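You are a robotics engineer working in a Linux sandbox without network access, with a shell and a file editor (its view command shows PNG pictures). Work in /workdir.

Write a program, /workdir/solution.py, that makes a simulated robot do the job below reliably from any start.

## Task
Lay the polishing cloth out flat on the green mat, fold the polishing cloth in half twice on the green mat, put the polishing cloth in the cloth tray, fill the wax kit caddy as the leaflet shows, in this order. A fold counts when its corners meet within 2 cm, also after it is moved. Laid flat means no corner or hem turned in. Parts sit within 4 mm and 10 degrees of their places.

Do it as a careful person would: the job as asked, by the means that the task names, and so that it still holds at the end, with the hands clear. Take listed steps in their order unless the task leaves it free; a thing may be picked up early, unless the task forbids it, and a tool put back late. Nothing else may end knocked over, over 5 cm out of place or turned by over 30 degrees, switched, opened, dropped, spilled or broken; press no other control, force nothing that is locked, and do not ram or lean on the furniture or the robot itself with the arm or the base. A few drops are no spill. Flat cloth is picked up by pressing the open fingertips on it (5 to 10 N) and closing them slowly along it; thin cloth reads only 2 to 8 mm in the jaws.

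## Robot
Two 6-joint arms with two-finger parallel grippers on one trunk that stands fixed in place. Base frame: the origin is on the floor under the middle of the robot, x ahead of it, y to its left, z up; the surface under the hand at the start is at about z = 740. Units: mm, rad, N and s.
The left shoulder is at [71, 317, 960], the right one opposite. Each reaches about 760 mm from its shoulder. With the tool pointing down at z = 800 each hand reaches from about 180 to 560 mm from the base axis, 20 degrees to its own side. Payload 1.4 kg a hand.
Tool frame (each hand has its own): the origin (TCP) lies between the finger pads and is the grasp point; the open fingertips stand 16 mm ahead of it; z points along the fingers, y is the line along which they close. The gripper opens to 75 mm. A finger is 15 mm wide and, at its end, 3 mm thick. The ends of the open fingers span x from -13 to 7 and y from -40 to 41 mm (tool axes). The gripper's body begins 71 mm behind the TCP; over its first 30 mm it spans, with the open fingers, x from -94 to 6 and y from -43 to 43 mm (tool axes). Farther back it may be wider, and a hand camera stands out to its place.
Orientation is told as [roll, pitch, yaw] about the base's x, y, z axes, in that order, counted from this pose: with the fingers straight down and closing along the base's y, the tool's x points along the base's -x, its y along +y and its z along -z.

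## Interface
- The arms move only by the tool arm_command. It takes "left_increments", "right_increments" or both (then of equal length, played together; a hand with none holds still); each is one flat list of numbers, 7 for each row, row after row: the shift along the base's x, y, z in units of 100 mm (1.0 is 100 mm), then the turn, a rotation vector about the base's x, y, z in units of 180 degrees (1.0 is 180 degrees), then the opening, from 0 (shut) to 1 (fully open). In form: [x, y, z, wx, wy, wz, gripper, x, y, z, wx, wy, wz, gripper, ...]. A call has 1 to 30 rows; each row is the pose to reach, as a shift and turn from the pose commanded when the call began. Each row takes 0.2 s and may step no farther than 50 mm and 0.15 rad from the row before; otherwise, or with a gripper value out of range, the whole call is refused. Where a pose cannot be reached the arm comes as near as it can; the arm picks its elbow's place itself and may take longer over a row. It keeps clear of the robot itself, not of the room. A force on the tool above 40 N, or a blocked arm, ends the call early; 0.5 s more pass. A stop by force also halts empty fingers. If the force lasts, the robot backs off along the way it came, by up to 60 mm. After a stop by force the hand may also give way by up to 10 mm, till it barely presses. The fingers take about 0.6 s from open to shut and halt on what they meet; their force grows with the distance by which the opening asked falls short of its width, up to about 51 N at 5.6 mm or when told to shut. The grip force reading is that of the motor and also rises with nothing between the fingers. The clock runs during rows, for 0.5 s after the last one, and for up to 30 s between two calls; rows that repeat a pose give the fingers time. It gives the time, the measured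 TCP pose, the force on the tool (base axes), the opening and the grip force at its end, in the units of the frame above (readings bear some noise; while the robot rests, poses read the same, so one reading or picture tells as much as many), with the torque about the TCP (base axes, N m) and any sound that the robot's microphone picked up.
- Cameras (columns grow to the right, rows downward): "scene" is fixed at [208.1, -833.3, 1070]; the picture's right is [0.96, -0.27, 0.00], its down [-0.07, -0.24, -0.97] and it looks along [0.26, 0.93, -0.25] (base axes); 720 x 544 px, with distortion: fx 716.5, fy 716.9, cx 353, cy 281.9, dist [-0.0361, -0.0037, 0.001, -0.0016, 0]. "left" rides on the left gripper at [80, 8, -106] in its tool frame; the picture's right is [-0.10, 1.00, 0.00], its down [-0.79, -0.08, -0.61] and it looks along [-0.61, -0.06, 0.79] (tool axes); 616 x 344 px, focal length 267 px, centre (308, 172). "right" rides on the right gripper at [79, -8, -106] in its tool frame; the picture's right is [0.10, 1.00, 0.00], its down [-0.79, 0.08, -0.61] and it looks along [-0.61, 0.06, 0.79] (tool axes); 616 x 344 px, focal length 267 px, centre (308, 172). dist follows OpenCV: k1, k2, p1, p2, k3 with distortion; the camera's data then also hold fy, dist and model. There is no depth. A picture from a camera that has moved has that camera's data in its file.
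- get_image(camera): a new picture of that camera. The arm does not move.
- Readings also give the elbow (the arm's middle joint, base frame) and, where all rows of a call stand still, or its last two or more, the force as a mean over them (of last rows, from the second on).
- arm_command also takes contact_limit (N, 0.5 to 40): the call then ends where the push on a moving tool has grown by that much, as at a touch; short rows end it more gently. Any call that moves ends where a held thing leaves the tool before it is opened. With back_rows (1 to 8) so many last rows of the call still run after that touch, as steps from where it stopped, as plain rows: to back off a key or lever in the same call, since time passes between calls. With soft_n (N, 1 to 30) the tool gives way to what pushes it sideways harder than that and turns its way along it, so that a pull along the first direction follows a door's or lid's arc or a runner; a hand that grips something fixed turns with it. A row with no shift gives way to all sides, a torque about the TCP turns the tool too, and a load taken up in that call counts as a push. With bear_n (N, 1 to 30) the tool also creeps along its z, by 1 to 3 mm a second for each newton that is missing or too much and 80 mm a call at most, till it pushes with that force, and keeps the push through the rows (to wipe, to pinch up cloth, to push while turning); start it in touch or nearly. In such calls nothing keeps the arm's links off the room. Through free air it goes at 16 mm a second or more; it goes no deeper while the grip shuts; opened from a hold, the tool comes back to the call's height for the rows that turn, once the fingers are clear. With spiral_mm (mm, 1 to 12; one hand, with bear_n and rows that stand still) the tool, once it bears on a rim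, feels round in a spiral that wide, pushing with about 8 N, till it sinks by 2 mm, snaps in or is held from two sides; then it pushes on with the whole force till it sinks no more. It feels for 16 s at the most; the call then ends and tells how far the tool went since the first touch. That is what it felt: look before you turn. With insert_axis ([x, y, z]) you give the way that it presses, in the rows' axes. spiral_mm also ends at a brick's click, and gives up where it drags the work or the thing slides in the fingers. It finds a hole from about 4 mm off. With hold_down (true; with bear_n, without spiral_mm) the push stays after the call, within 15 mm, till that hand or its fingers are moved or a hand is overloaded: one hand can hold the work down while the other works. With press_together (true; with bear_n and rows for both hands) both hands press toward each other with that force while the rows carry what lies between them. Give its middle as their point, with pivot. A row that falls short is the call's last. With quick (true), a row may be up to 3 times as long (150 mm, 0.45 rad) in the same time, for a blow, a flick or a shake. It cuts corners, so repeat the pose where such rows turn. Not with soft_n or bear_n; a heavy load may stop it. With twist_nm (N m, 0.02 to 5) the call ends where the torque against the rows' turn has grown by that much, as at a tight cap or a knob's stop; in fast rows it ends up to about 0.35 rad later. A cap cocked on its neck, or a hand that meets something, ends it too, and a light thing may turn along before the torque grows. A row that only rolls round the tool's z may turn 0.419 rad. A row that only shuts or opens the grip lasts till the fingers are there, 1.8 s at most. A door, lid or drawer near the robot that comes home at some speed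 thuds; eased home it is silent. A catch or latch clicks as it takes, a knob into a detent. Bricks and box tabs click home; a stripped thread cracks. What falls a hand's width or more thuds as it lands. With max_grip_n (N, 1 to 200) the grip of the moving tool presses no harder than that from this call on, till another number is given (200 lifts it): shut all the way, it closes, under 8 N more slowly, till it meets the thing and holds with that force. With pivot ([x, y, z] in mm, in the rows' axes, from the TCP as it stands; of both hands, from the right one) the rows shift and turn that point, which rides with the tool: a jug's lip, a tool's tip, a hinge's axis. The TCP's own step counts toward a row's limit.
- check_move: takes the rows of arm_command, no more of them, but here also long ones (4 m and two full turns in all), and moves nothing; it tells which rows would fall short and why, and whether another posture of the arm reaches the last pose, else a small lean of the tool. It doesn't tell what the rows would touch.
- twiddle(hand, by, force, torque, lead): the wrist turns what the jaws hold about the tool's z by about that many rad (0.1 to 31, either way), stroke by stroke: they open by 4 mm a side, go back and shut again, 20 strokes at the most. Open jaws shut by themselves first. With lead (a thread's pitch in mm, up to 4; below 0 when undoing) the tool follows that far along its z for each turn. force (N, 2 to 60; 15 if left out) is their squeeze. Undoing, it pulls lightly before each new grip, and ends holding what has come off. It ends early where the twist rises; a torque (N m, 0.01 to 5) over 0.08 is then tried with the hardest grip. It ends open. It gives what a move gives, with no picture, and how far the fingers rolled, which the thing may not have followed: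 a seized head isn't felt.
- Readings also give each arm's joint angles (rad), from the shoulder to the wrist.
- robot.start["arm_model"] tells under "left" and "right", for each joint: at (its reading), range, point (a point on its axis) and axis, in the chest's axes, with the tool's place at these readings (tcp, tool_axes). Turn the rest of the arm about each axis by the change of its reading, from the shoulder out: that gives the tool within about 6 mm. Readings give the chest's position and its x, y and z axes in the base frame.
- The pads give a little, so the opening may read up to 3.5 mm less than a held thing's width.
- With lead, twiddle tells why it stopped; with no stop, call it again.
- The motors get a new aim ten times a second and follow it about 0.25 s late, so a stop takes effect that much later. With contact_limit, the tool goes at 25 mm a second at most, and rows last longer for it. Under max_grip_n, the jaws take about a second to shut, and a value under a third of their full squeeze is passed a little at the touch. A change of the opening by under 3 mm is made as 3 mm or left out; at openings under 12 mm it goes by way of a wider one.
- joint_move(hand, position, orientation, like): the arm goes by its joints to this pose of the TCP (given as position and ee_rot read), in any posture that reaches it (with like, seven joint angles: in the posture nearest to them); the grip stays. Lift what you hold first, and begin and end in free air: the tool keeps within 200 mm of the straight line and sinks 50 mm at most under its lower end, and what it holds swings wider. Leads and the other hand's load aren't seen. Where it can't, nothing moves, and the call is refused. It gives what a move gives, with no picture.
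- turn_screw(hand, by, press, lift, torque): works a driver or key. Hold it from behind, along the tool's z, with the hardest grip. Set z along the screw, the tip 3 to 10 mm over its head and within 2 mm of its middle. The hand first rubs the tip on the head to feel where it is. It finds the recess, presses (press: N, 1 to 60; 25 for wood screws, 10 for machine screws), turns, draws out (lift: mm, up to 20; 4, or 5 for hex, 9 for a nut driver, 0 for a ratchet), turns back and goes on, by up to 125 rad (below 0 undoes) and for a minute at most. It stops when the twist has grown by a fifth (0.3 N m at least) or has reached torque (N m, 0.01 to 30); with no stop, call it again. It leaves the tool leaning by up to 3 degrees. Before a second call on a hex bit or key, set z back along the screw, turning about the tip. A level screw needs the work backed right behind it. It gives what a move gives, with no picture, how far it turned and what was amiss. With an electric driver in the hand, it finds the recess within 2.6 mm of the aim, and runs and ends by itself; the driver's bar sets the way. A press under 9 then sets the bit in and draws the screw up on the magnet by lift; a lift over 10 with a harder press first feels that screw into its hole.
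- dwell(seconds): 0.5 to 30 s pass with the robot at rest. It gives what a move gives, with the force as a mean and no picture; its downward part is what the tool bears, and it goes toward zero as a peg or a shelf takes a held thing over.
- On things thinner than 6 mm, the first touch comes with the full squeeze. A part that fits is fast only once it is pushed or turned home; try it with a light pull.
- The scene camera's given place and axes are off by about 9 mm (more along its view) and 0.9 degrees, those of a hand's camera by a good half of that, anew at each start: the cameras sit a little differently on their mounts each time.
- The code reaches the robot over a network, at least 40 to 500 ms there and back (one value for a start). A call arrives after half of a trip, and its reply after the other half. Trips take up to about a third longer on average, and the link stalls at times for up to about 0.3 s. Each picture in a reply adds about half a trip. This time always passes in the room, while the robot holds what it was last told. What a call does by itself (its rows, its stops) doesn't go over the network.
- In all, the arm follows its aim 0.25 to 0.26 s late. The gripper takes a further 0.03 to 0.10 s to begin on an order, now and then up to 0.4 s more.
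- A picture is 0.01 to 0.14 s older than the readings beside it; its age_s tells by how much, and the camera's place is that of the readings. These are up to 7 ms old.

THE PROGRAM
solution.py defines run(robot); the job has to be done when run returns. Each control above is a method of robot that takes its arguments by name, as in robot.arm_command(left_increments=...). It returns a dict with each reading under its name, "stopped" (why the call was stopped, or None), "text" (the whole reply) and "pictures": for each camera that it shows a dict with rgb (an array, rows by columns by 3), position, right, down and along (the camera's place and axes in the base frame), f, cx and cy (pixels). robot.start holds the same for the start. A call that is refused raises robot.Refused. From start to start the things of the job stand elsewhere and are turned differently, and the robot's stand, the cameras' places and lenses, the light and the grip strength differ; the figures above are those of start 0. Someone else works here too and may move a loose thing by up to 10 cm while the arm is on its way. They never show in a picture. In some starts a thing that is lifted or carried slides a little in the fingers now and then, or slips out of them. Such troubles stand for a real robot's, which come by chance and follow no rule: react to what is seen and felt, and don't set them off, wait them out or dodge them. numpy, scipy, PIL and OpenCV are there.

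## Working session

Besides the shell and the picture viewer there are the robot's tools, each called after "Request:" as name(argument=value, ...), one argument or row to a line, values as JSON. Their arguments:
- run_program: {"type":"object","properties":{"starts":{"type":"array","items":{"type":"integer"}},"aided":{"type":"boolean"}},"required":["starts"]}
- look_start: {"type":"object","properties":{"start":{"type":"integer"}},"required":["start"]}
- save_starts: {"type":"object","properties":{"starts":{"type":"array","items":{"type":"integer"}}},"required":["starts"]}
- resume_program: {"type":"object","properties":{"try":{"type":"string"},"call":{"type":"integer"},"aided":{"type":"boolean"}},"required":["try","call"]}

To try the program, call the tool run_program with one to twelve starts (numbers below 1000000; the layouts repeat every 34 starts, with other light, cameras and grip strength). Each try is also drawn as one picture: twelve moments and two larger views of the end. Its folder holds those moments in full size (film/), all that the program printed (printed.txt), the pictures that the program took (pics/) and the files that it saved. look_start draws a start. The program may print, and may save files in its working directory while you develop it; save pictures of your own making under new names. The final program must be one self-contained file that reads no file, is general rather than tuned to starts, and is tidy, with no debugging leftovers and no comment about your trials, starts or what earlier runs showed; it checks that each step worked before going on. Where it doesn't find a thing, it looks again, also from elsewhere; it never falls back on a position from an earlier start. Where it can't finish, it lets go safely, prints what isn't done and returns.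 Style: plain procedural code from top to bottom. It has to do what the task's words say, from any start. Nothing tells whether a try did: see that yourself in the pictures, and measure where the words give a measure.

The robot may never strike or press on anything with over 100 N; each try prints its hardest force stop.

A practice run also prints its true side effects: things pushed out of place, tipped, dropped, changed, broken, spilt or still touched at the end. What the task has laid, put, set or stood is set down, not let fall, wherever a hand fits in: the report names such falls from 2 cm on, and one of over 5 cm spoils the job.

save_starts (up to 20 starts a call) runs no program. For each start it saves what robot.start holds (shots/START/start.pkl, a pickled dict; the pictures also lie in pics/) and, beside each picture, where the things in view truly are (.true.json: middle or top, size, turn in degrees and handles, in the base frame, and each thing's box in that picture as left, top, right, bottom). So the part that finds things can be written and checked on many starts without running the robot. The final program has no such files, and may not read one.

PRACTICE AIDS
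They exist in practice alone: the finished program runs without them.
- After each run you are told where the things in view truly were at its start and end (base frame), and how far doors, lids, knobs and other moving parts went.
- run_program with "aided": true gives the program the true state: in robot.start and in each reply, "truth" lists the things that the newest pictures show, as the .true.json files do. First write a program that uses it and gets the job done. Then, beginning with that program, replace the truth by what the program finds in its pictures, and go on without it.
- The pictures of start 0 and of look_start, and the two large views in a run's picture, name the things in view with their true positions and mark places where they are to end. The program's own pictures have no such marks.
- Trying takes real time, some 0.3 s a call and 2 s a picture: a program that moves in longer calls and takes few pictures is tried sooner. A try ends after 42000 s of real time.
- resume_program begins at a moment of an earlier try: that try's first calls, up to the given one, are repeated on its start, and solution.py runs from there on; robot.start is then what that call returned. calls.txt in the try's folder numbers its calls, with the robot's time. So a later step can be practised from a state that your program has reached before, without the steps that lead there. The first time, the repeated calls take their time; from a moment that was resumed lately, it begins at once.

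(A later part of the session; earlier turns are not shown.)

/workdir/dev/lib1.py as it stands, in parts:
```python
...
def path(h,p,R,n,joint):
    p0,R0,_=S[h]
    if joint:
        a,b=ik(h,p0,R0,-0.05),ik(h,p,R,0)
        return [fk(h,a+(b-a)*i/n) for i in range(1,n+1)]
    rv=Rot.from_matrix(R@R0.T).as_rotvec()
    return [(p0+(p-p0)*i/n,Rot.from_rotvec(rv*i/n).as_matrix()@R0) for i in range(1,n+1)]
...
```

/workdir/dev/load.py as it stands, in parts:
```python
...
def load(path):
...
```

```bash
cd /workdir; sed -n 1,190p src/p8_kit.py
```

```text
# ---------------------------------------------------------------- filling the caddy

SIDE_VIEWS = ((-190, 0, 280), (-60, 190, 280), (-60, -190, 280), (-100, 0, 380))
GRIPS = ((0, (-2, 0, 8)), (5, (-2, 0, 11)), (0, (2, 0, 11)))  # How much higher a part is gripped, and where in the tool.
HOVER, LIFT = 60.0, 54.0


def onto(first, second):
    """The least turn that takes one direction to another."""
    return spun(unit(np.cross(first, second)) * np.arccos(np.clip(first @ second, -1, 1)))


def grip_costs(name, positions, axes, moves, least):
    """What it costs to hold these poses, each drawn back along the tool, raised and opened as the moves say."""
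    cost = np.zeros(len(axes))
    for back, rise, opening in moves:
        q = motor_angles("left", positions - back * axes[..., 2] + rise * UP, axes)
        spare, gap = slack(q), np.full(len(q), -99.0)
        usable = (spare > 0) & np.isfinite(cost)
        gap[usable] = clearance("left", q[usable], opening, (name,))
        cost += np.where(gap > least, (np.maximum(16 - gap, 0) / 5) ** 2 + 4 * np.maximum(3 - gap, 0) + (np.maximum(0.12 - spare, 0) / 0.1) ** 2, np.inf)
    return cost + np.nan_to_num(q[:, 4] ** 2 + 0.2 * q[:, 5] ** 2)


def loose_opening(name):
    return KIT[name]["grip"][1] + 9.0


def best_seat(name, foot, axis):
    """How to set a part into its hole when its foot and axis lie so in the tool's frame.

    Gives the cost, the tool's axes, and how deep the hand can take the foot between the other parts.
    """
    level = tool_turn(0.0, np.arctan2(-axis[0], -axis[2]))
    axes, options = turn(2, np.arange(0, 360, 7.5) * DEG) @ onto(level @ axis, UP) @ level, []
    for short in (0.0, 8.0, 15.0):
        cost = grip_costs(name, at_height(hole_of(name), HOLE_FLOOR) - axes @ foot, axes,
                          [(0, rise, loose_opening(name)) for rise in (short, (short + LIFT) / 2, LIFT)], -10)
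        options.append((cost.min() + 0.6 * short, axes[np.argmin(cost)], HOLE_FLOOR + short))
        if cost.min() < 5:
            break
    return min(options, key=lambda option: option[0])


def best_grip(name):
    """How to take a part so that it can also be set into its hole: where its foot is to lie in the tool, and the tool's axes; or None.

    Where room is short, the light pads may be held nearer to the fingers' ends.
    """
    part, (height, width, _) = state["parts"][name], KIT[name]["grip"]
    best, opening = (np.inf, None), min(width + 22, FULL_OPENING)
    moves = (0, 0, opening), (HOVER / 2, 0, opening), (HOVER, 0, opening), (0, LIFT, width)
    for least, (higher, point) in itertools.product((2, -10), GRIPS if "pad" in name else GRIPS[:1]):
        for tilt in np.arange(-35, 81, 7) * DEG:
            axes, axis = onto(UP, part["axis"]) @ tool_turn(np.arange(0, 360, 10) * DEG, tilt), tool_turn(0.0, tilt)[2]
            foot = point - (height + higher) * axis
            cost = grip_costs(name, part["foot"] - axes @ foot, axes, moves, least) + ((tilt - 8 * DEG) / (20 * DEG)) ** 2 + 2 * (point[2] - 8)
            if cost.min() < best[0]:
                best = min(best, (cost.min() + best_seat(name, foot, axis)[0], (foot, axes[np.argmin(cost)])), key=lambda option: option[0])
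        if best[0] < 20:
            break
    log("GRIP", name, "cost %.1f" % best[0], best[1] and ("tilt", int(np.arcsin(-best[1][1][:, 0] @ part["axis"]) / DEG), "clear", int(clearance("left", motor_angles("left", part["foot"] - best[1][1] @ best[1][0], best[1][1]), width + 22, (name,))), "at", (best[1][0] + height * part["axis"] @ best[1][1]).round()))  #DEV
    return best[1]


def in_jaws(name):
    return abs(jaw_width("left") - KIT[name]["grip"][1]) < 8


def take_part(name):
    """Go over a part, look where it is now, grip it and lift it. Gives its foot and axis in the tool's frame; or None."""
    height, width, force = KIT[name]["grip"]
    opening = min(width + 22, FULL_OPENING)
    for _ in range(3):
        grip, part = best_grip(name), state["parts"][name]
        if grip is None or not travel("left", motor_angles("left", part["foot"] - grip[1] @ (grip[0] + (0, 0, HOVER)), grip[1]), opening):
            return None
        foot, axis, match = fit_part([look("left")], name, part["foot"], part["axis"], 6 * np.eye(3)[:2], free_turns(part["axis"], 0.06))
        log("SEEN", name, "match %.2f" % match, "shift", foot - part["foot"])  #DEV
        if match < 0.45:
            if not (name == BRUSH and length(part["foot"][:2] - hole_of(name)) < 15 or trunk_distance(part["foot"]) < 25):
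                return None
            foot, axis = part["foot"], part["axis"]  # In its hole, or at the trunk, a part has been seen better from the sides.
        note_part(name, foot, axis)
        if length(foot - part["foot"]) < 7:
            break
    axes = onto(part["axis"], axis) @ grip[1]
    position = foot - axes @ grip[0]
    slide("left", position - 25 * axes[:, 2], axes, 18)
    slide("left", position, axes, 10)
    settle(["left"])
    reached, reached_axes = tool_pose("left")
    held_foot, held_axis = (foot - reached) @ reached_axes * (1, 0, 1), axis @ reached_axes
    play({}, {"left": 0.0}, rest=5, max_grip_n=force)
    log("GRIPPED", name, "width", jaw_width("left"), "force", state["reading"]["left_grip_force"], "off", (reached - position) @ axes)  #DEV
    state["load"]["left"], state["carried"] = (KIT[name]["weight"], held_foot + 0.45 * height * held_axis), name
    if in_jaws(name) and slide("left", position + LIFT * (axis if axis[2] > 0.7 else UP), axes, 14) and in_jaws(name):
        return see_held(look("left"), name, held_foot, held_axis)
    state["load"].clear()
    play({}, {"left": opening}, rest=2)
    slide("left", goal_pose("left")[0] - HOVER * axes[:, 2] * (goal_pose("left")[0][2] < position[2] + 20))
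    return None


def held_points(name, foot, axis):
    """Points on a held part, in the tool's frame."""
    rim = at_height(heading(np.arange(8) * np.pi / 4), 0) @ onto(UP, axis).T
    radius, top = max(band[0] for band in KIT[name]["bands"]), KIT[name]["grip"][0]
    return np.vstack([foot + height * axis + radius * rim for height in np.arange(0, top, 25)] + [foot])


def see_held(view, name, foot, axis):
    """How a held part lies in the tool's frame now, for it may have slid in the fingers."""
    tool = view["axes"] @ camera_pose("left", np.zeros(3), np.eye(3))[1].T
    position, ahead = view["place"] - camera_pose("left", np.zeros(3), tool)[0], np.cross((0, 1, 0), axis)
    if "pad" in name:  # The fingers squeeze a pad out of round, so the rays are stretched by as much.
        stretch = np.eye(3) + np.clip(22 / max(view["opening"], 1) - 1, 0, 0.5) * np.outer(tool[:, 1], tool[:, 1])
        view = dict(view, place=position + stretch @ (view["place"] - position), axes=stretch @ view["axes"], shares=colour_shares(view))

    def fit(along, scale):
        swing = 0.05 if name == BRUSH and scale == 1 else scale  # The brush is too light to swing in the fingers.
        seen_foot, seen_axis, match = fit_part([view], name, position + tool @ foot, tool @ axis,
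                                               np.array([along * axis, 2 * swing * ahead, (0, 1, 0)]) @ tool.T,
                                               np.array([(0, 3 * swing, 0), ahead]) @ tool.T * DEG)
        log("HELD", name, "match %.2f" % match, "foot shift", (seen_foot - position) @ tool - foot, "along %.1f" % (((seen_foot - position) @ tool - foot) @ axis), "turn", np.cross(axis, seen_axis @ tool) / DEG)  #DEV
        return (seen_foot - position) @ tool, seen_axis @ tool, match

    for scale in (1, 3):
        seen = fit(3 * scale, scale)
        if seen[2] > 0.55:
            if "pad" not in name or length(seen[0] - foot) > 6:
                foot, axis, _ = seen if abs((seen[0] - foot) @ axis) > 5 else fit(0.1, scale)
            break
    note_part(name, position + tool @ foot, tool @ axis)
    return foot, axis


def foot_place(foot):
    position, axes = tool_pose("left")
    return position + axes @ foot


def leant_rows(axes, foot, spots, leans):
    """Postures that hold a part's foot at these spots while its top leans by these level vectors."""
    turned = spun(np.cross(UP, at_height(leans, 0))) @ axes
    return motor_angles("left", spots - turned @ foot, turned)


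def best_lean(name, axes, foot, axis, tried):
    """Which way, and how far, a part can lean over its hole; ways that have been tried are avoided."""
    ways, shares = combinations(np.arange(24) * 15 * DEG, np.array([1, 0.75, 0.5, 0.3]))
    leans = np.clip(3.8 / KIT[name]["hole"][2], 11 * DEG, 20 * DEG) * shares[:, None] * heading(ways)
    q = leant_rows(axes, foot, at_height(hole_of(name), CADDY_TOP - 4), np.vstack([leans, [0, 0]]))
    position, tool = true_pose("left", q)
    load = position[:, None] + held_points(name, foot, axis) @ np.swapaxes(tool, 1, 2)
    gap = np.fmin(clearance("left", q, KIT[name]["grip"][1], (name,)), room_distance(load, (name, "caddy")).min(1))
    cost = 4 * (1 - shares) + np.maximum(min(6, gap[-1]) - gap[:-1], 0) + 100 * (slack(q[:-1]) < 0.025) + 0.5 * np.abs(heading(ways) @ axes[:2, 0])
    return leans[np.argmin(cost + sum(1.5 * np.maximum(heading(ways) @ unit(lean) + 0.3, 0) for lean in tried))]


def sink_part(name, axes, foot, lean, lowest):
    """Dip the low edge of a leaning part into its hole, slide it to the wall, set it upright and lower it.

    The arm only pushes lightly, so that the hole can guide the foot. Tells whether it has come down.
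    """
    hole, way = hole_of(name), unit(lean)

    def follow(stops, counts, trim):
        """Each stop gives the foot's shift along and across the lean, its height, the share of the lean, and the push forward and down."""
        along, aside, z, share, forward, down = between(np.array(stops, float), np.interp(np.arange(sum(counts)) + 1, np.cumsum((0,) + counts), np.arange(len(stops)))).T
        q = leant_rows(axes, foot, at_height(hole + np.outer(along, way) + np.outer(aside, across(way)), z), np.outer(share, lean))
        done = not np.isnan(q).any() and play({"left": q + trim + yielding("left", q, at_height(np.outer(forward, way), -down), foot)})
        log("SINK", name, "foot", to_local("caddy", foot_place(foot)) - KIT[name]["hole"][:2], "z %.1f" % foot_place(foot)[2], "lean", lean / DEG)  #DEV
        return done

    over = (-4.5, 0, CADDY_TOP + KIT[name]["hole"][2] * length(lean) + 6, 1, 0, 0)
    if not follow([(0, 0, HOLE_FLOOR + LIFT, 0, 0, 0), over], (5,), 0):
        return False
    trim, entered = 0.7 * (state["goal"]["left"] - read_angles("left")), (0, 0, CADDY_TOP - 7, 0, 0, 1.6)
    touch = CADDY_TOP - 1
    stops = [over, (-4.5, 0, touch, 1, 0, 0), (-4.5, 0, touch, 1, 0, 1.3), (-4.5, 3, touch, 1, 0, 1.3), (-4, -3, touch, 1, 0, 1.3),
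             (-3, 0, touch, 1, 0.4, 1.3), (3, 0, touch - 2, 1, 1.1, 1.3), (2, 0, touch - 4, 0, 0.6, 1.3), entered]
    if not follow(stops, (3, 1, 1, 2, 1, 4, 5, 2), trim) or foot_place(foot)[2] > CADDY_TOP - 5:
        return False
    down = (0, 0, lowest, 0, 0, 1.5 * (lowest == HOLE_FLOOR))
    if follow([entered, down], (4,), trim) and foot_place(foot)[2] > lowest + 4:
        follow([down] + [(0, 0, lowest, share, 0, 2.0) for share in (0.3, -0.3, 0)], (2, 3, 2), trim)
    return foot_place(foot)[2] < max(CADDY_TOP - 11, lowest + 3)
```

```bash
cd /workdir; cat dev/v19.py; ls runs/039_start181/pics | tail -40 | head -30; grep -n "" runs/039_start181/calls.txt | awk -F'[ :]+' 'NR>170 && NR<215' | cut -c1-150; sed -n 13,35p src/p7_kit_sight.py
```

```text
# python3 v19.py RUN s:pic,.. cols scale : raw pictures
from load import *
ims=[]; cache={}
for item in sys.argv[2].split(','):
    s,n=item.split(':'); n=int(n)
    if s not in cache: cache={s:load(f'{sys.argv[1]}_start{s}')}
    v=cache[s][n-1]; ims.append(label(np.clip(v['rgb']*1.5,0,255),item+' '+str(v.get('tag'))))
show(ims,int(sys.argv[3]),scale=float(sys.argv[4]))
244_left.json
244_left.png
247_left.json
247_left.png
249_left.json
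249_left.png
251_left.json
251_left.png
253_left.json
253_left.png
255_left.json
255_left.png
258_left.json
258_left.png
260_left.json
260_left.png
266_left.json
266_left.png
269_left.json
269_left.png
271_left.json
271_left.png
273_left.json
273_left.png
275_left.json
275_left.png
280_left.json
280_left.png
282_left.json
282_left.png
171:171 292.6 s arm_command
172:172 292.8 s get_image
173:173 295.0 s arm_command
174:174 299.5 s arm_command
175:175 300.9 s arm_command
176:176 301.1 s get_image
177:177 304.1 s arm_command
178:178 305.8 s arm_command
179:179 306.0 s get_image
180:180 311.9 s arm_command
181:181 312.1 s get_image
182:182 313.7 s arm_command
183:183 314.9 s arm_command
184:184 318.1 s arm_command
185:185 319.5 s arm_command
186:186 319.6 s get_image
187:187 324.1 s arm_command
188:188 324.3 s get_image
189:189 328.7 s arm_command
190:190 328.9 s get_image
191:191 331.2 s arm_command
192:192 331.3 s get_image
193:193 335.1 s arm_command
194:194 335.2 s get_image
195:195 337.3 s arm_command
196:196 341.7 s arm_command
197:197 343.4 s arm_command
198:198 344.3 s arm_command
199:199 344.5 s get_image
200:200 346.5 s arm_command
201:201 351.0 s arm_command
202:202 352.4 s arm_command
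203:203 352.6 s get_image
204:204 355.6 s arm_command
205:205 357.4 s arm_command
206:206 357.6 s get_image
207:207 361.3 s arm_command
208:208 361.4 s get_image
209:209 363.7 s arm_command
210:210 363.9 s get_image
211:211 369.4 s arm_command
212:212 369.6 s get_image
213:213 372.9 s arm_command
214:214 373.0 s get_image
KIT = {
    "polish bottle": {"hole": (-80.0, 30.0, 22.0), "grip": (109, 24, 40), "weight": 1.6,
                      "bands": [(21, 22, 88, "red"), (16, 88, 97, "red"), (12, 97, 115, "grey"), (21, 0, 22, "red")]},
    "glass rinse bottle": {"hole": (-20.0, 30.0, 20.0), "grip": (104, 24, 40), "weight": 1.2,
                           "bands": [(19, 22, 84, "teal"), (15, 84, 93, "teal"), (12, 93, 110, "white"), (19, 0, 22, "teal")]},
    "tire gel bottle": {"hole": (38.0, 30.0, 18.0), "grip": (95, 24, 40), "weight": 0.9,
                        "bands": [(12, 85, 100, "yellow"), (17, 22, 77, "grey"), (14, 77, 85, "grey"), (17, 0, 22, "grey")]},
    "detailing brush": {"hole": (88.0, 30.0, 10.2), "grip": (115, 24, 40), "weight": 0.2,
                        "bands": [(9, 26, 55, "purple"), (8.6, 55, 67, "purple"), (8.1, 67, 78, "purple"), (9.1, 78, 100, "purple"),
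                                  (8.9, 100, 106, None), (10.2, 106, 112, None), (11.4, 112, 119, None), (12.6, 119, 125, None),
                                  (8.2, 0, 26, "purple")]},
    "car wax tin": {"hole": (-74.0, -28.0, 28.0), "grip": (42, 56, 30), "weight": 0.8,
                    "bands": [(27, 0, 36, "yellow"), (28, 36, 46, "yellow")]},
    "buffing pad": {"hole": (4.0, -28.0, 24.0), "grip": (48, 21, 20), "weight": 0.1,
                    "bands": [(23, 0, 26, "grey"), (22.5, 26, 30, "grey"), (11, 30, 55, "grey")]},
    "waxing pad": {"hole": (76.0, -28.0, 24.0), "grip": (48, 21, 20), "weight": 0.1,
                   "bands": [(23, 0, 26, "pink"), (22.5, 26, 30, "grey"), (11, 30, 55, "grey")]}}
BRUSH = "detailing brush"
SEARCH_ORDER = ("polish bottle", "glass rinse bottle", BRUSH, "car wax tin", "tire gel bottle", "waxing pad", "buffing pad")
CADDY_HALF, CADDY_TOP, HOLE_FLOOR, STAND_FLOOR = np.array([115.0, 66.0]), 770.0, 748.0, 744.0
TABLE_FRONT, TABLE_LEFT = -195.0, 675.0  # How far from the mat's middle a part can stand on the table.
KIT_MIDDLE, KIT_HALF = np.array([65.0, 380.0]), np.array([240.0, 260.0])  # The table beside the mat.
TRAY_HALF, TRAY_TOP = np.array([128.0, 113.0]), 768.0
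```

```bash
cd /workdir; ls runs/039_start181/pics | grep png | tr '\n' ' ' | cut -c1-1500; echo; cat runs/039_start181/pics/244_left.json | head -c 600; echo; cd dev; python3 - <<'EOF'
import sys; sys.path.insert(0,'.')
import pickle
for s in (181,173):
    d=pickle.load(open(f'/workdir/runs/039_start{s}/views.pkl','rb'))
    print(type(d), len(d))
    if isinstance(d,dict): print(d.keys())
EOF
cat load.py
```

```text
000_left.png 000_right.png 000_scene.png 001_left.png 002_right.png 006_left.png 008_left.png 011_left.png 013_left.png 016_right.png 018_right.png 021_right.png 023_right.png 026_right.png 030_left.png 032_left.png 035_left.png 037_left.png 040_left.png 042_left.png 045_left.png 051_left.png 054_left.png 059_left.png 063_left.png 065_left.png 074_left.png 076_left.png 081_left.png 085_left.png 087_left.png 093_left.png 095_left.png 100_left.png 103_left.png 106_left.png 114_left.png 116_left.png 121_left.png 126_left.png 130_left.png 132_left.png 134_left.png 142_left.png 144_left.png 149_left.png 153_left.png 156_left.png 158_left.png 161_left.png 166_left.png 169_left.png 171_left.png 173_left.png 178_left.png 181_left.png 183_left.png 190_left.png 192_left.png 195_left.png 197_left.png 202_left.png 207_left.png 210_left.png 213_left.png 218_left.png 220_left.png 223_left.png 225_left.png 227_left.png 232_left.png 237_left.png 240_left.png 242_left.png 244_left.png 247_left.png 249_left.png 251_left.png 253_left.png 255_left.png 258_left.png 260_left.png 266_left.png 269_left.png 271_left.png 273_left.png 275_left.png 280_left.png 282_left.png 284_left.png 286_left.png 288_left.png 290_left.png 292_left.png 

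{"position": [387.9, 756.1, 1035.3], "right": [0.6635, 0.4666, 0.5848], "down": [-0.0531, -0.7503, 0.6588], "along": [0.7463, -0.4682, -0.4731], "f": 267.4, "cx": 308.0, "cy": 172.0, "age_s": 0.039}
<class 'dict'> 25
dict_keys(['views', 'aim', 'goal', 'sense', 'push', 'grip', 'mount', 'lens', 'load', 'holding', 'parts', 'hints', 'fixtures', 'seated', 'margin', 'wood', 't0', 'estimate', 'doubt', 'floor', 'truth', 'true caddy', 'calls', 'carried', 'reading'])
<class 'dict'> 25
dict_keys(['views', 'aim', 'goal', 'sense', 'push', 'grip', 'mount', 'lens', 'load', 'holding', 'parts', 'hints', 'fixtures', 'seated', 'margin', 'wood', 't0', 'estimate', 'doubt', 'floor', 'truth', 'true caddy', 'calls', 'carried', 'reading'])
import sys,os,pickle,glob,time; sys.path.insert(0,'/workdir'); os.chdir('/tmp')
import solution as S
from solution import *
np.set_printoptions(precision=1,suppress=True,linewidth=200)
def load(path):
    d=pickle.load(open(path if path.startswith('/') else '/workdir/runs/'+path+'/views.pkl','rb'))
    state.clear(); state.update(d); state['pictures']=d['views']; state['t0']=time.time()
    state.setdefault('load',{}); state.setdefault('seated',[]); state.setdefault('hints',{}); state.setdefault('margin',0.0)
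    if any('rgb' not in v for v in d['views']):
        files=sorted(glob.glob('/workdir/runs/'+path+'/pics/*_[lr]*.png'),key=lambda f:int(os.path.basename(f).split('_')[0])); table={}
        for f in files:
            im=cv2.imread(f)[:,:,::-1]; table[int(im.sum())]=im
        for v in d['views']:
            if 'rgb' not in v: v['rgb']=np.ascontiguousarray(table.get(v['sum'],np.zeros((344,616,3),np.uint8)))
    for v in d['views']: v['soft']=cv2.GaussianBlur(v['rgb'].astype(np.float32),(0,0),0.8)+4
    for v in d['views']:
        if 'free' not in v:
            v['free']=free_pixels(v['hand'],v['opening'])
            if 'other' in v:
                px=table_grid((0,0),v['free'].shape[::-1],1)
                v['free'][behind_arm(v['place'],v['place']+rays(v,px),OTHER[v['hand']],v['other'])]=0
    return d['views']
def show(ims,cols,name='m',scale=1):
    ims=[np.ascontiguousarray(i if i.ndim==3 else np.dstack([i]*3)).astype(np.uint8) for i in ims]
    H=max(i.shape[0] for i in ims); W=max(i.shape[1] for i in ims)
    ims=[np.pad(i,((0,H-i.shape[0]),(0,W-i.shape[1]),(0,0))) for i in ims]
    ims+=[ims[0]*0]*(-len(ims)%cols)
    im=np.vstack([np.hstack(ims[k:k+cols]) for k in range(0,len(ims),cols)])
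    if scale!=1: im=cv2.resize(im,None,fx=scale,fy=scale,interpolation=cv2.INTER_AREA if scale<1 else cv2.INTER_CUBIC)
    cv2.imwrite(f'/workdir/view/{name}.png',im[:,:,::-1])
def label(im,text):
    im=np.ascontiguousarray(im.astype(np.uint8)); cv2.putText(im,str(text),(3,14),0,0.5,(0,0,0),3); cv2.putText(im,str(text),(3,14),0,0.5,(255,255,0),1); return im
def ortho(vs,cell=1.0,half=(230,280),z=MAT_Z+2):
    vs=vs if isinstance(vs,list) else [vs]
    m=errors_of('mat')
    x,y=np.meshgrid(np.arange(half[0],-half[0],-cell),np.arange(half[1],-half[1],-cell),indexing='ij')
    P=at_height(np.stack([x+m[0],y+m[1]],-1),z)
    im=np.zeros(x.shape+(3,),np.uint8)
    for v in vs[::-1]:
        ok=sees(v,P); im[ok]=sample(v['rgb'],np.clip(project(v,P),-9,9999))[ok]
    def pix(xy): 
        xy=np.asarray(xy)[...,:2]; return np.stack([(half[1]-(xy[...,1]-m[1]))/cell,(half[0]-(xy[...,0]-m[0]))/cell],-1).round().astype(np.int32)
    return im,pix
def tp(p): return tuple(int(a) for a in p)
def mat_offset(run):
    import json,re
    s=int(run.split('start')[1].split('/')[0])%34
    T={0:(440,100),1:(490,-200),2:(340,150),3:(440,150),4:(390,-100),5:(390,100),6:(340,0),7:(440,150),8:(490,-100),9:(440,0),10:(440,50),11:(390,100),12:(440,-150),13:(390,150),14:(490,-100),15:(340,100),16:(340,100),17:(440,0),18:(390,0),19:(440,100),20:(490,-100),21:(490,-100),22:(440,250),23:(390,0),24:(440,150),25:(440,150),26:(440,-50),27:(490,0),28:(440,-150),29:(490,-100),30:(490,-100),31:(390,0),32:(390,-100),33:(390,-100)}
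    c=np.array(T[s],float)
    return lambda xy: from_local('mat',np.asarray(xy,float)[...,:2]-c)
```

```bash
cd /workdir; cat dev/mont.py | head -20; python3 dev/mont.py view/m.png 3 560 runs/039_start181/pics/{192,195,197,202,207,210,213,218,220,223,225,227}_left.png; ls runs/039_start173/pics | grep png | tr '\n' ' ' | cut -c700-1700
```

```text
import sys,cv2,numpy as np
out=sys.argv[1]; cols=int(sys.argv[2]); W=int(sys.argv[3]); fs=sys.argv[4:]
ims=[]
for f in fs:
    i=cv2.imread(f); i=cv2.resize(i,(W,int(i.shape[0]*W/i.shape[1])),interpolation=cv2.INTER_AREA if W<i.shape[1] else cv2.INTER_CUBIC)
    cv2.putText(i,f.split('/')[-1][:-4],(4,16),0,0.55,(0,0,0),3);cv2.putText(i,f.split('/')[-1][:-4],(4,16),0,0.55,(0,255,255),1); ims.append(i)
rows=[]
for k in range(0,len(ims),cols):
    r=ims[k:k+cols]; H=max(i.shape[0] for i in r)
    r=[np.pad(i,((0,H-i.shape[0]),(0,0),(0,0))) for i in r]; r+=[np.zeros((H,W,3),np.uint8)]*(cols-len(r)); rows.append(np.hstack(r))
cv2.imwrite(out,np.vstack(rows))
1_left.png 187_left.png 189_left.png 191_left.png 193_left.png 198_left.png 201_left.png 203_left.png 206_left.png 211_left.png 213_left.png 216_left.png 218_left.png 223_left.png 229_left.png 234_left.png 240_left.png 245_left.png 247_left.png 254_left.png 261_left.png 263_left.png 266_left.png 268_left.png 274_left.png 277_left.png 279_left.png 281_left.png 283_left.png 286_left.png 288_left.png 290_left.png 292_left.png 294_left.png 296_left.png 298_left.png 301_left.png 303_left.png 305_left.png 307_left.png 309_left.png 
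```

View /workdir/view/m.png

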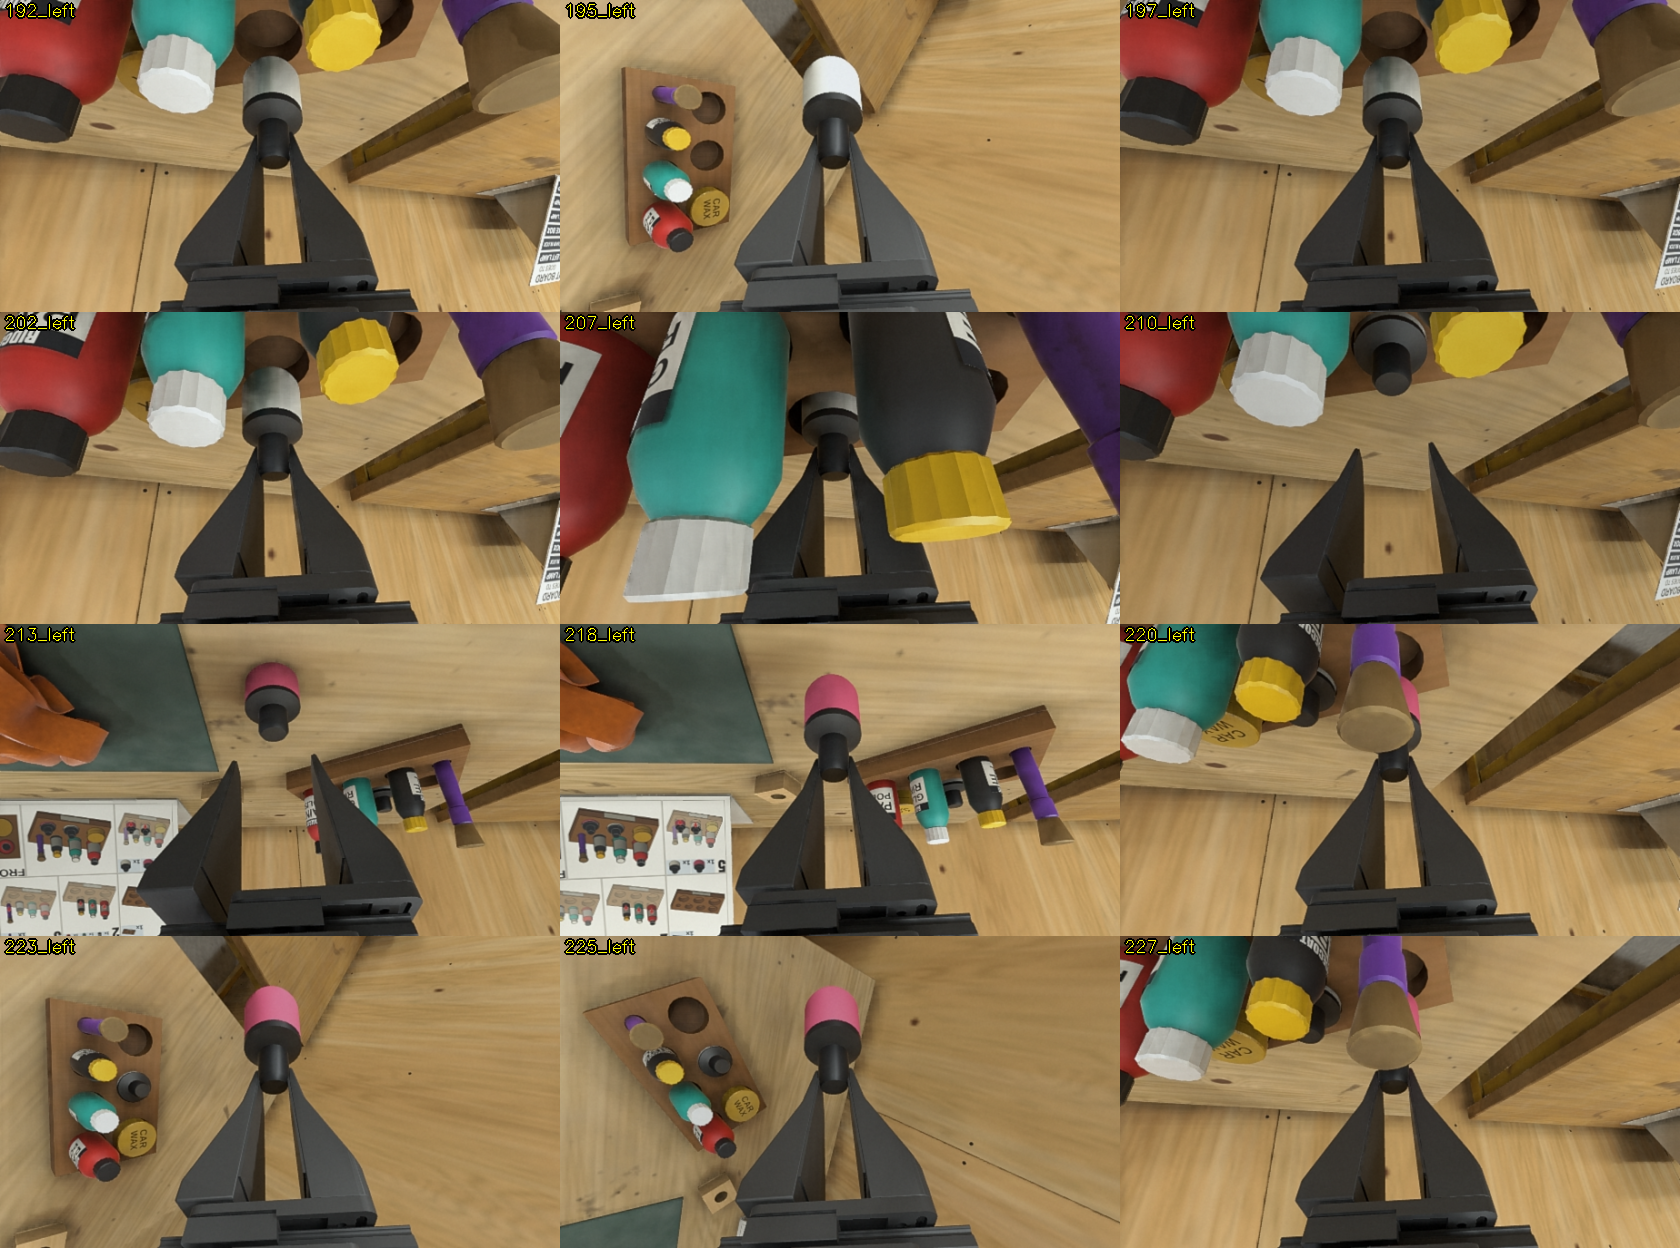

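```bash
cd /workdir; python3 dev/mont.py view/m.png 3 560 runs/039_start181/pics/{232,237,240,242,244,249}_left.png runs/039_start173/pics/{218,223,229,234,240,245}_left.png
```

```text
(no output)
```

View /workdir/view/m.png

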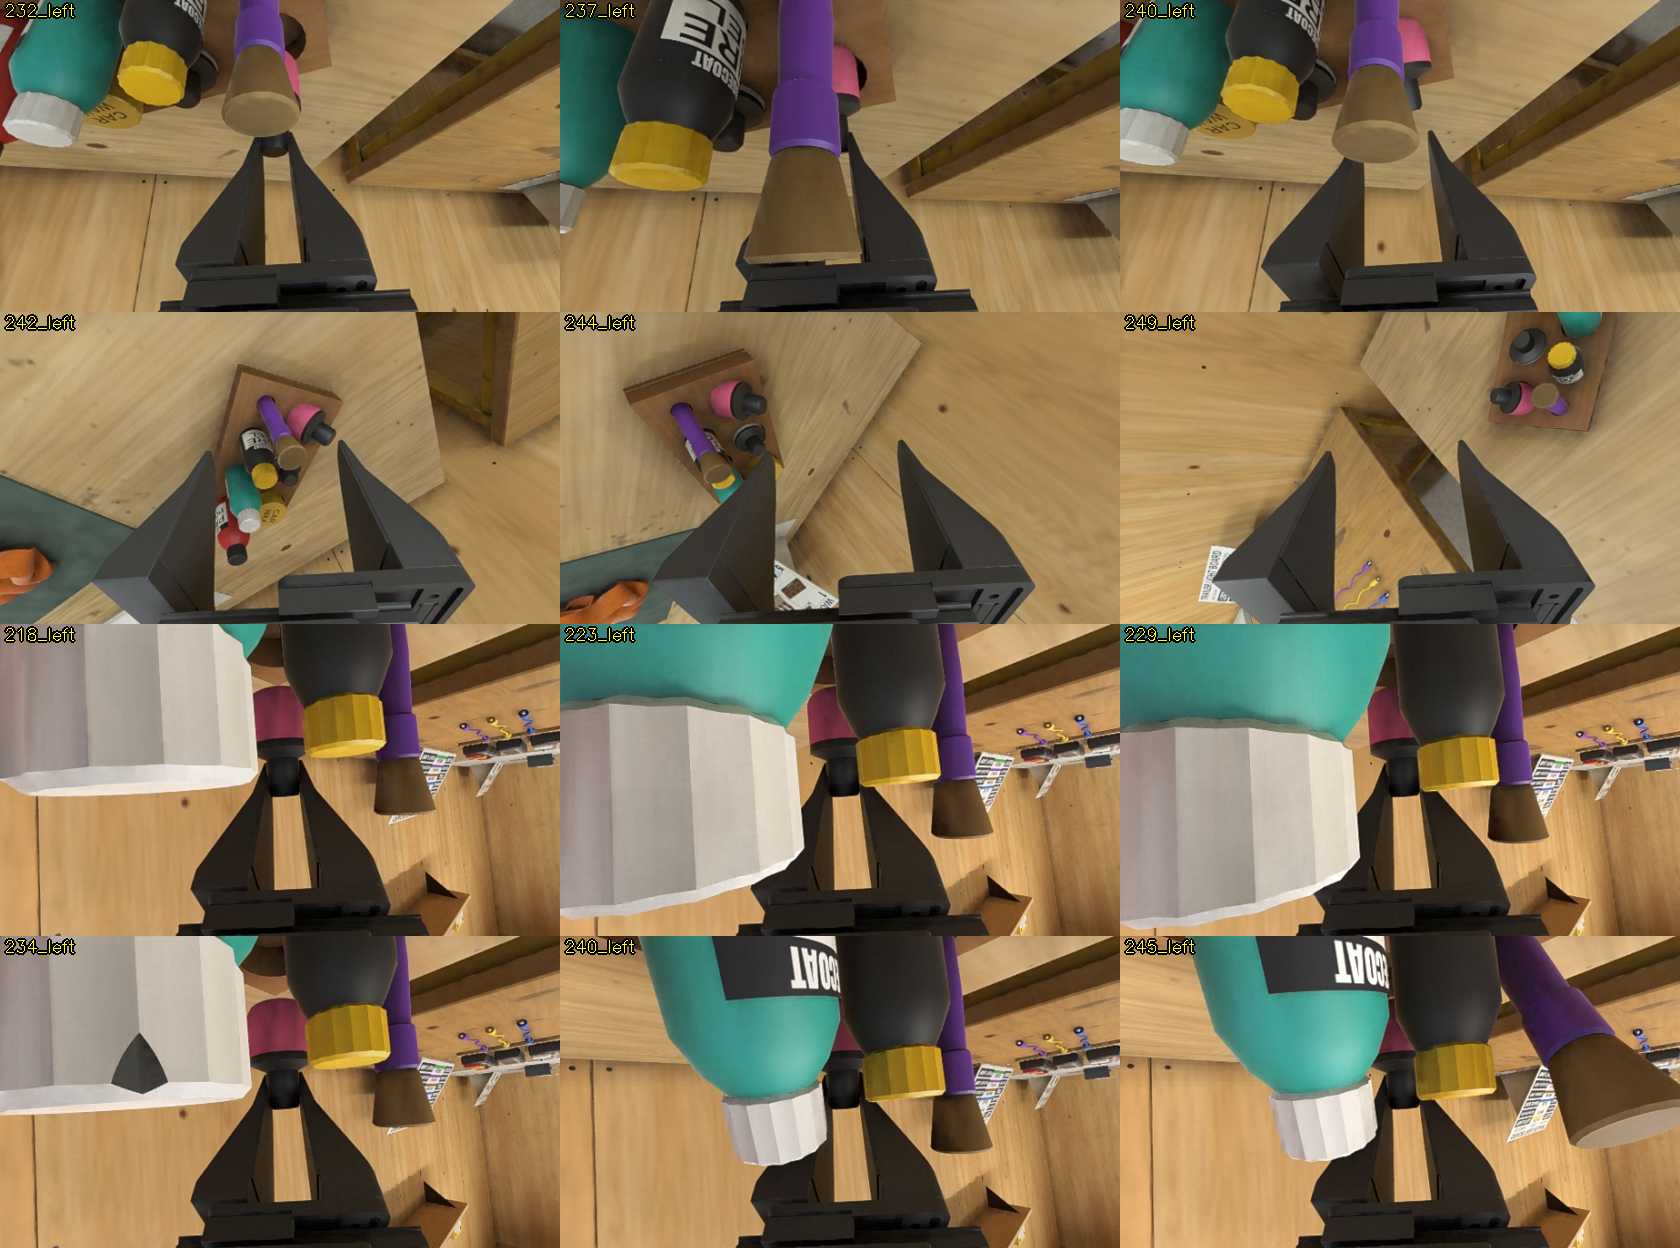

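```bash
cd /workdir; for d in runs/0{2,3}*_start*; do s=${d##*start}; l=$((s%34)); if grep -q "GRIP waxing pad" $d/log.txt 2>/dev/null; then g=$(grep -m1 "GRIP waxing pad" $d/log.txt | cut -c31-100); n=$(grep -c "SINK waxing pad.*z 7[78][0-9]" $d/log.txt); r=$(grep "SEATED waxing pad" $d/log.txt | tail -1 | cut -c32-70); echo "L$l ${d#runs/} $g | tries $n | $r"; fi; done | sort -t L -k2 -n | awk '{ if ($4+0 >= 6 || $0 ~ /tries [2-9]/) print }' | cut -c1-170 | tail -60
```

```text
L0 032_start34 ost 75.8 ('tilt', 56, 'clear', 21) | tries 10 | 
L0 038_start136 ost 103.4 ('tilt', 56, 'clear', 21) | tries 0 | 
L0 039_start170 ost 58.0 ('tilt', 56, 'clear', 28, 'at', array([ 2.,  0., 14.])) | tries 1 | match 0.69 off [-1.1  0.6 -0.8]
L3 035_start71 ost 46.0 ('tilt', 49, 'clear', 35) | tries 5 | match 0.76 off [-3.3 -1.2  2.4]
L3 038_start139 ost 57.0 ('tilt', 42, 'clear', 37) | tries 1 | match 0.79 off [-1.8 -1.1 -0.1]
L3 039_start173 ost 18.8 ('tilt', 49, 'clear', 33, 'at', array([-2.,  0.,  8.])) | tries 8 | match -0.45 off [-0.9 11.1 12.4]
L6 039_start176 ost 74.2 ('tilt', -28, 'clear', -2, 'at', array([ 2.,  0., 11.])) | tries 3 | match 0.79 off [-1.7 -0.   3.8]
L8 032_start42 ost 29.7 ('tilt', 35, 'clear', 31) | tries 2 | match -0.49 off [15.3  1.7 33.9]
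L8 035_start76 ost 29.0 ('tilt', 35, 'clear', 31) | tries 2 | match 0.78 off [-0.5 -0.5  2.3]
L8 039_start178 ost 24.2 ('tilt', 35, 'clear', 33, 'at', array([ 1.,  0., 15.])) | tries 1 | match 0.88 off [-1.3  0.9  0.5]
L11 038_start147 ost 25.9 ('tilt', 28, 'clear', 58) | tries 1 | match 0.74 off [-0.5 -1.2  0.1]
L11 039_start181 ost 19.7 ('tilt', 28, 'clear', 75, 'at', array([ 0.,  0., 15.])) | tries 3 | match 0.25 off [ 5.8  5.2 15. ]
L18 037_start18 ost 1.8 ('tilt', 28, 'clear', 24) | tries 2 | match 0.86 off [-1.8  1.4  3.8]
L26 037_start26 ost 0.7 ('tilt', 14, 'clear', 20) | tries 3 | match 0.49 off [-3.6  1.  -1.6]
L26 038_start162 ost 0.7 ('tilt', 14, 'clear', 20) | tries 2 | match 0.84 off [-4.4  2.3  1.4]
L26 039_start196 ost 0.6 ('tilt', 14, 'clear', 20, 'at', array([-2.,  0.,  8.])) | tries 2 | match 0.61 off [-0.6  0.9  1. ]
L27 035_start95 ost 1.2 ('tilt', 28, 'clear', 86) | tries 2 | match 0.88 off [-1.9  0.1  3. ]
L29 038_start165 ost 58.6 ('tilt', 49, 'clear', 39) | tries 3 | match 0.74 off [-1.2 -1.5  0.2]
L29 039_start199 ost 48.5 ('tilt', 49, 'clear', 46, 'at', array([ 2.,  0., 14.])) | tries 2 | match 0.74 off [0.6 1.7 0.1]
```

```bash
cd /workdir; grep -n "^def " src/p7_kit_sight.py; sed -n '/^def part_samples/,/^def note_part/p' src/p7_kit_sight.py | head -5; sed -n 38,150p src/p7_kit_sight.py
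```

```text
38:def colour_shares(view):
59:def best_fit(score, spread, rounds=9, count=60):
70:def colour_peaks(views, colour, z, radius, count):
84:def box_corners(half, top):
88:def find_solid(views, colours, corners, places, yaws):
115:def find_tray(views):
122:def find_leaflet(views):
134:def under_leaflet(point):
140:def bands_of(name):
146:def band_gaps(place, ways, name, feet, axes):
160:def behind_parts(view, ways, ignore=()):
169:def part_patch(view, name, foot, axis, margin, most):
190:def fit_part(views, name, foot, axis, shifts, turns=(), most=1500, pivot=None):
223:def note_part(name, foot, axis=UP):
229:def astray_poses(views, name):
244:def free_turns(axis, angle):
250:def find_leaning_brush(views):
262:def find_part(views, name, fallen=False):
285:def caddy_outline(view):
301:def caddy_edges(view, reach):
318:def register_on_caddy(view, least=0.43, reach=6):
337:def hole_of(name):
341:def note_caddy():
348:def find_caddy(views):
369:def survey_kit(names, caddy, middle, half, fallen=False):
396:def survey_room(views):
410:def survey_tray():
def colour_shares(view):
    """How well each pixel matches each colour of the palette, from 0 to 1."""
    if "shares" not in view:
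        red, green, blue = np.moveaxis(np.log(view["soft"]), -1, 0)
        tones = np.dstack([red - green, green - blue, np.log(view["soft"].mean(-1))])
        spots, wood = tones[::4, ::4][view["free"][::4, ::4] > 0], state["wood"][view["hand"]]
        for reach in (0.12, 0.08, 0.06):
            near = length(spots[:, :2] - wood[:2]) < reach
            wood = np.median(spots[near], 0) if near.mean() > 0.08 else wood
        state["wood"][view["hand"]] = 0.8 * state["wood"][view["hand"]] + 0.2 * wood
        weights = np.array([1, 1, 0.2], np.float32)
        tones = ((tones - wood) * weights).astype(np.float32)
        distances = np.array([np.min([length(tones - np.float32(tone) * weights) for tone in PALETTE[colour]], 0) for colour in PALETTE])
        shares = np.exp((distances.min(0) - distances) / 0.025)
        warm, sunny, bright = np.moveaxis(tones / weights, -1, 0)
        view["shares"] = shares = dict(zip(PALETTE, shares / shares.sum(0)), dark=np.clip(-1.9 - bright / 0.3, 0, 1))
        gleam = np.clip((sunny - warm + 0.6 * np.minimum(bright, 0.25) - 0.11) / 0.06, 0, 1) * np.clip(bright / 0.05, 0, 1) * (warm > -0.12)
        shares["yellow"] = np.maximum(shares["yellow"], gleam)
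    return view["shares"]


def best_fit(score, spread, rounds=9, count=60):
    """The numbers near zero that score best: random trials, drawn ever closer round the best ones."""
    random, middle, root = np.random.default_rng(0), np.zeros(len(spread)), np.diag(spread)
    for _ in range(rounds):
        trials = middle + random.normal(size=(count, len(spread))) @ root.T
        good = trials[np.argsort(-score(trials))[:count // 5]]
        root = np.linalg.cholesky((good - middle).T @ (good - middle) / len(good) + 0.1 * root @ root.T)
        middle = good.mean(0)
    return middle


def colour_peaks(views, colour, z, radius, count):
    """The places at a height where the pictures show most of a colour."""
    cell, middle = 4.0, errors_of("mat")[:2]
    grid = table_grid(middle - (300, 600), middle + (520, 760), cell)
    points, total, number = at_height(grid, z), 0.0, 0.5
    for view in views:
        seen = sees(view, points)
        total, number = total + seen * sample(colour_shares(view)[colour], np.clip(project(view, points), -9, 9999)), number + seen
    blurred = [cv2.GaussianBlur(np.float32(total / number), (0, 0), size * radius / cell) for size in (0.5, 1.2)]
    score = (blurred[0] - blurred[1]) * (to_local("mat", grid)[..., 0] > TABLE_FRONT) * (to_local("mat", grid)[..., 1] < TABLE_LEFT)
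    peaks = np.argwhere((score == cv2.dilate(score, np.ones((9, 9)))) & (score > 0.01))
    return grid[tuple(peaks[np.argsort(-score[tuple(peaks.T)])[:count]].T)]


def box_corners(half, top):
    return np.array(list(itertools.product((-half[0], half[0]), (-half[1], half[1]), (TABLE_Z, top))))


def find_solid(views, colours, corners, places, yaws):
    """Place and turn of a convex thing of these colours, searched from some places and turns on; or None."""
    maps = [np.float32((2 * sum(colour_shares(view)[colour] for colour in colours) - 0.8) * view["free"])[::2, ::2] for view in views]

    def cover(poses):
        total, area = np.zeros(len(poses)), np.zeros(len(poses))
        points = at_height(poses, 0)[:, None] + corners @ np.swapaxes(turn(2, poses[:, 2]), 1, 2)
        for view, values in zip(views, maps):
            depth = (points - view["place"]) @ view["axes"][:, 2]
            for index, pixels in enumerate(project(view, points) / 2):
                if depth[index].min() > 40:
                    mask = cv2.fillConvexPoly(np.zeros(values.shape, np.uint8), cv2.convexHull(np.int32(pixels * 16)), 1, shift=4)
                    pixel_area = (2 * depth[index].mean() / view["f"]) ** 2
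                    total[index] += pixel_area * cv2.mean(values, mask)[0] * cv2.countNonZero(mask)
                    area[index] += pixel_area * cv2.countNonZero(mask & view["free"][::2, ::2])
        return total, area

    size, starts = length(corners[:, :2]).max(), np.array([(*xy, yaw + errors_of("mat")[2]) for xy in places for yaw in yaws])
    if not len(starts):
        return None
    start = starts[np.argmax(cover(starts)[0])]
    pose = start + best_fit(lambda changes: cover(start + changes)[0], (size / 6, size / 6, 10 * DEG), 9, 40)
    total, area = cover(pose[None])
    log("   solid", colours, to_local("mat", pose), "yaw %.1f" % (pose[2] / DEG), "match %.2f" % (total / area)[0], "area %.2f" % (area[0] / size ** 2))  #DEV
    return pose if total > 0.45 * area and area > 1.5 * size ** 2 else None


def find_tray(views):
    pose = find_solid(views, ["blue"], box_corners(TRAY_HALF, TRAY_TOP), colour_peaks(views, "blue", TRAY_TOP, 90, 3), np.arange(-30, 31, 15) * DEG)
    if pose is not None:
        state["fixtures"]["tray"] = (at_height(pose, (TABLE_Z + TRAY_TOP) / 2), turn(2, pose[2]), np.r_[TRAY_HALF, (TRAY_TOP - TABLE_Z) / 2])
    return pose is not None


def find_leaflet(views):
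    """The leaflet leans back on a prop; both are kept as boards that the arms stay clear of."""
    corners = np.array([(x, y, z) for y in (-210, 210) for x, z in ((-96, TABLE_Z), (34, 1005), (96, TABLE_Z))])
    pose = find_solid(views, ["white", "grey"], corners, from_local("mat", table_grid((300, -150), (451, 201), 50).reshape(-1, 2)), np.array([-15, 0, 15]) * DEG)
    if pose is not None:
        for name, low in (("leaflet", corners[0]), ("prop", corners[2])):
            edge = corners[1] - low
            state["fixtures"][name] = (at_height(pose, 0) + turn(2, pose[2]) @ ((low + edge / 2) * (1, 0, 1)),
                                       turn(2, pose[2]) @ turn(1, np.arctan2(edge[0], edge[2])), np.array([5, 214, length(edge) / 2 + 4]))
    return pose is not None


def under_leaflet(point):
    """Whether a point lies under the leaflet or behind it, where its drawings of the parts seem to be."""
    centre, axes, half = state["fixtures"]["leaflet"]
    return abs((point - centre) @ axes[:, 1]) < half[1] and (at_height(point, TABLE_Z) - centre) @ axes[:, 0] > -12


def bands_of(name):
    """The bands of a part, without what is sunk into the caddy."""
    sunk = CADDY_TOP - HOLE_FLOOR if name in state["seated"] else 0
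    return [(radius, max(low, sunk), high, colour) for radius, low, high, colour in KIT[name]["bands"] if high > sunk]


def band_gaps(place, ways, name, feet, axes):
    """For each pose of a part and each ray: how far the ray passes outside of the part, and the band that it meets first."""
    radius, low, high = np.float32([band[:3] for band in bands_of(name)]).T[:, :, None, None]
    origin, ways, axes = np.float32(place - feet), np.float32(ways), np.float32(axes)
    height, rise = np.sum(origin * axes, 1, keepdims=True), axes @ ways.T + 1e-6
```

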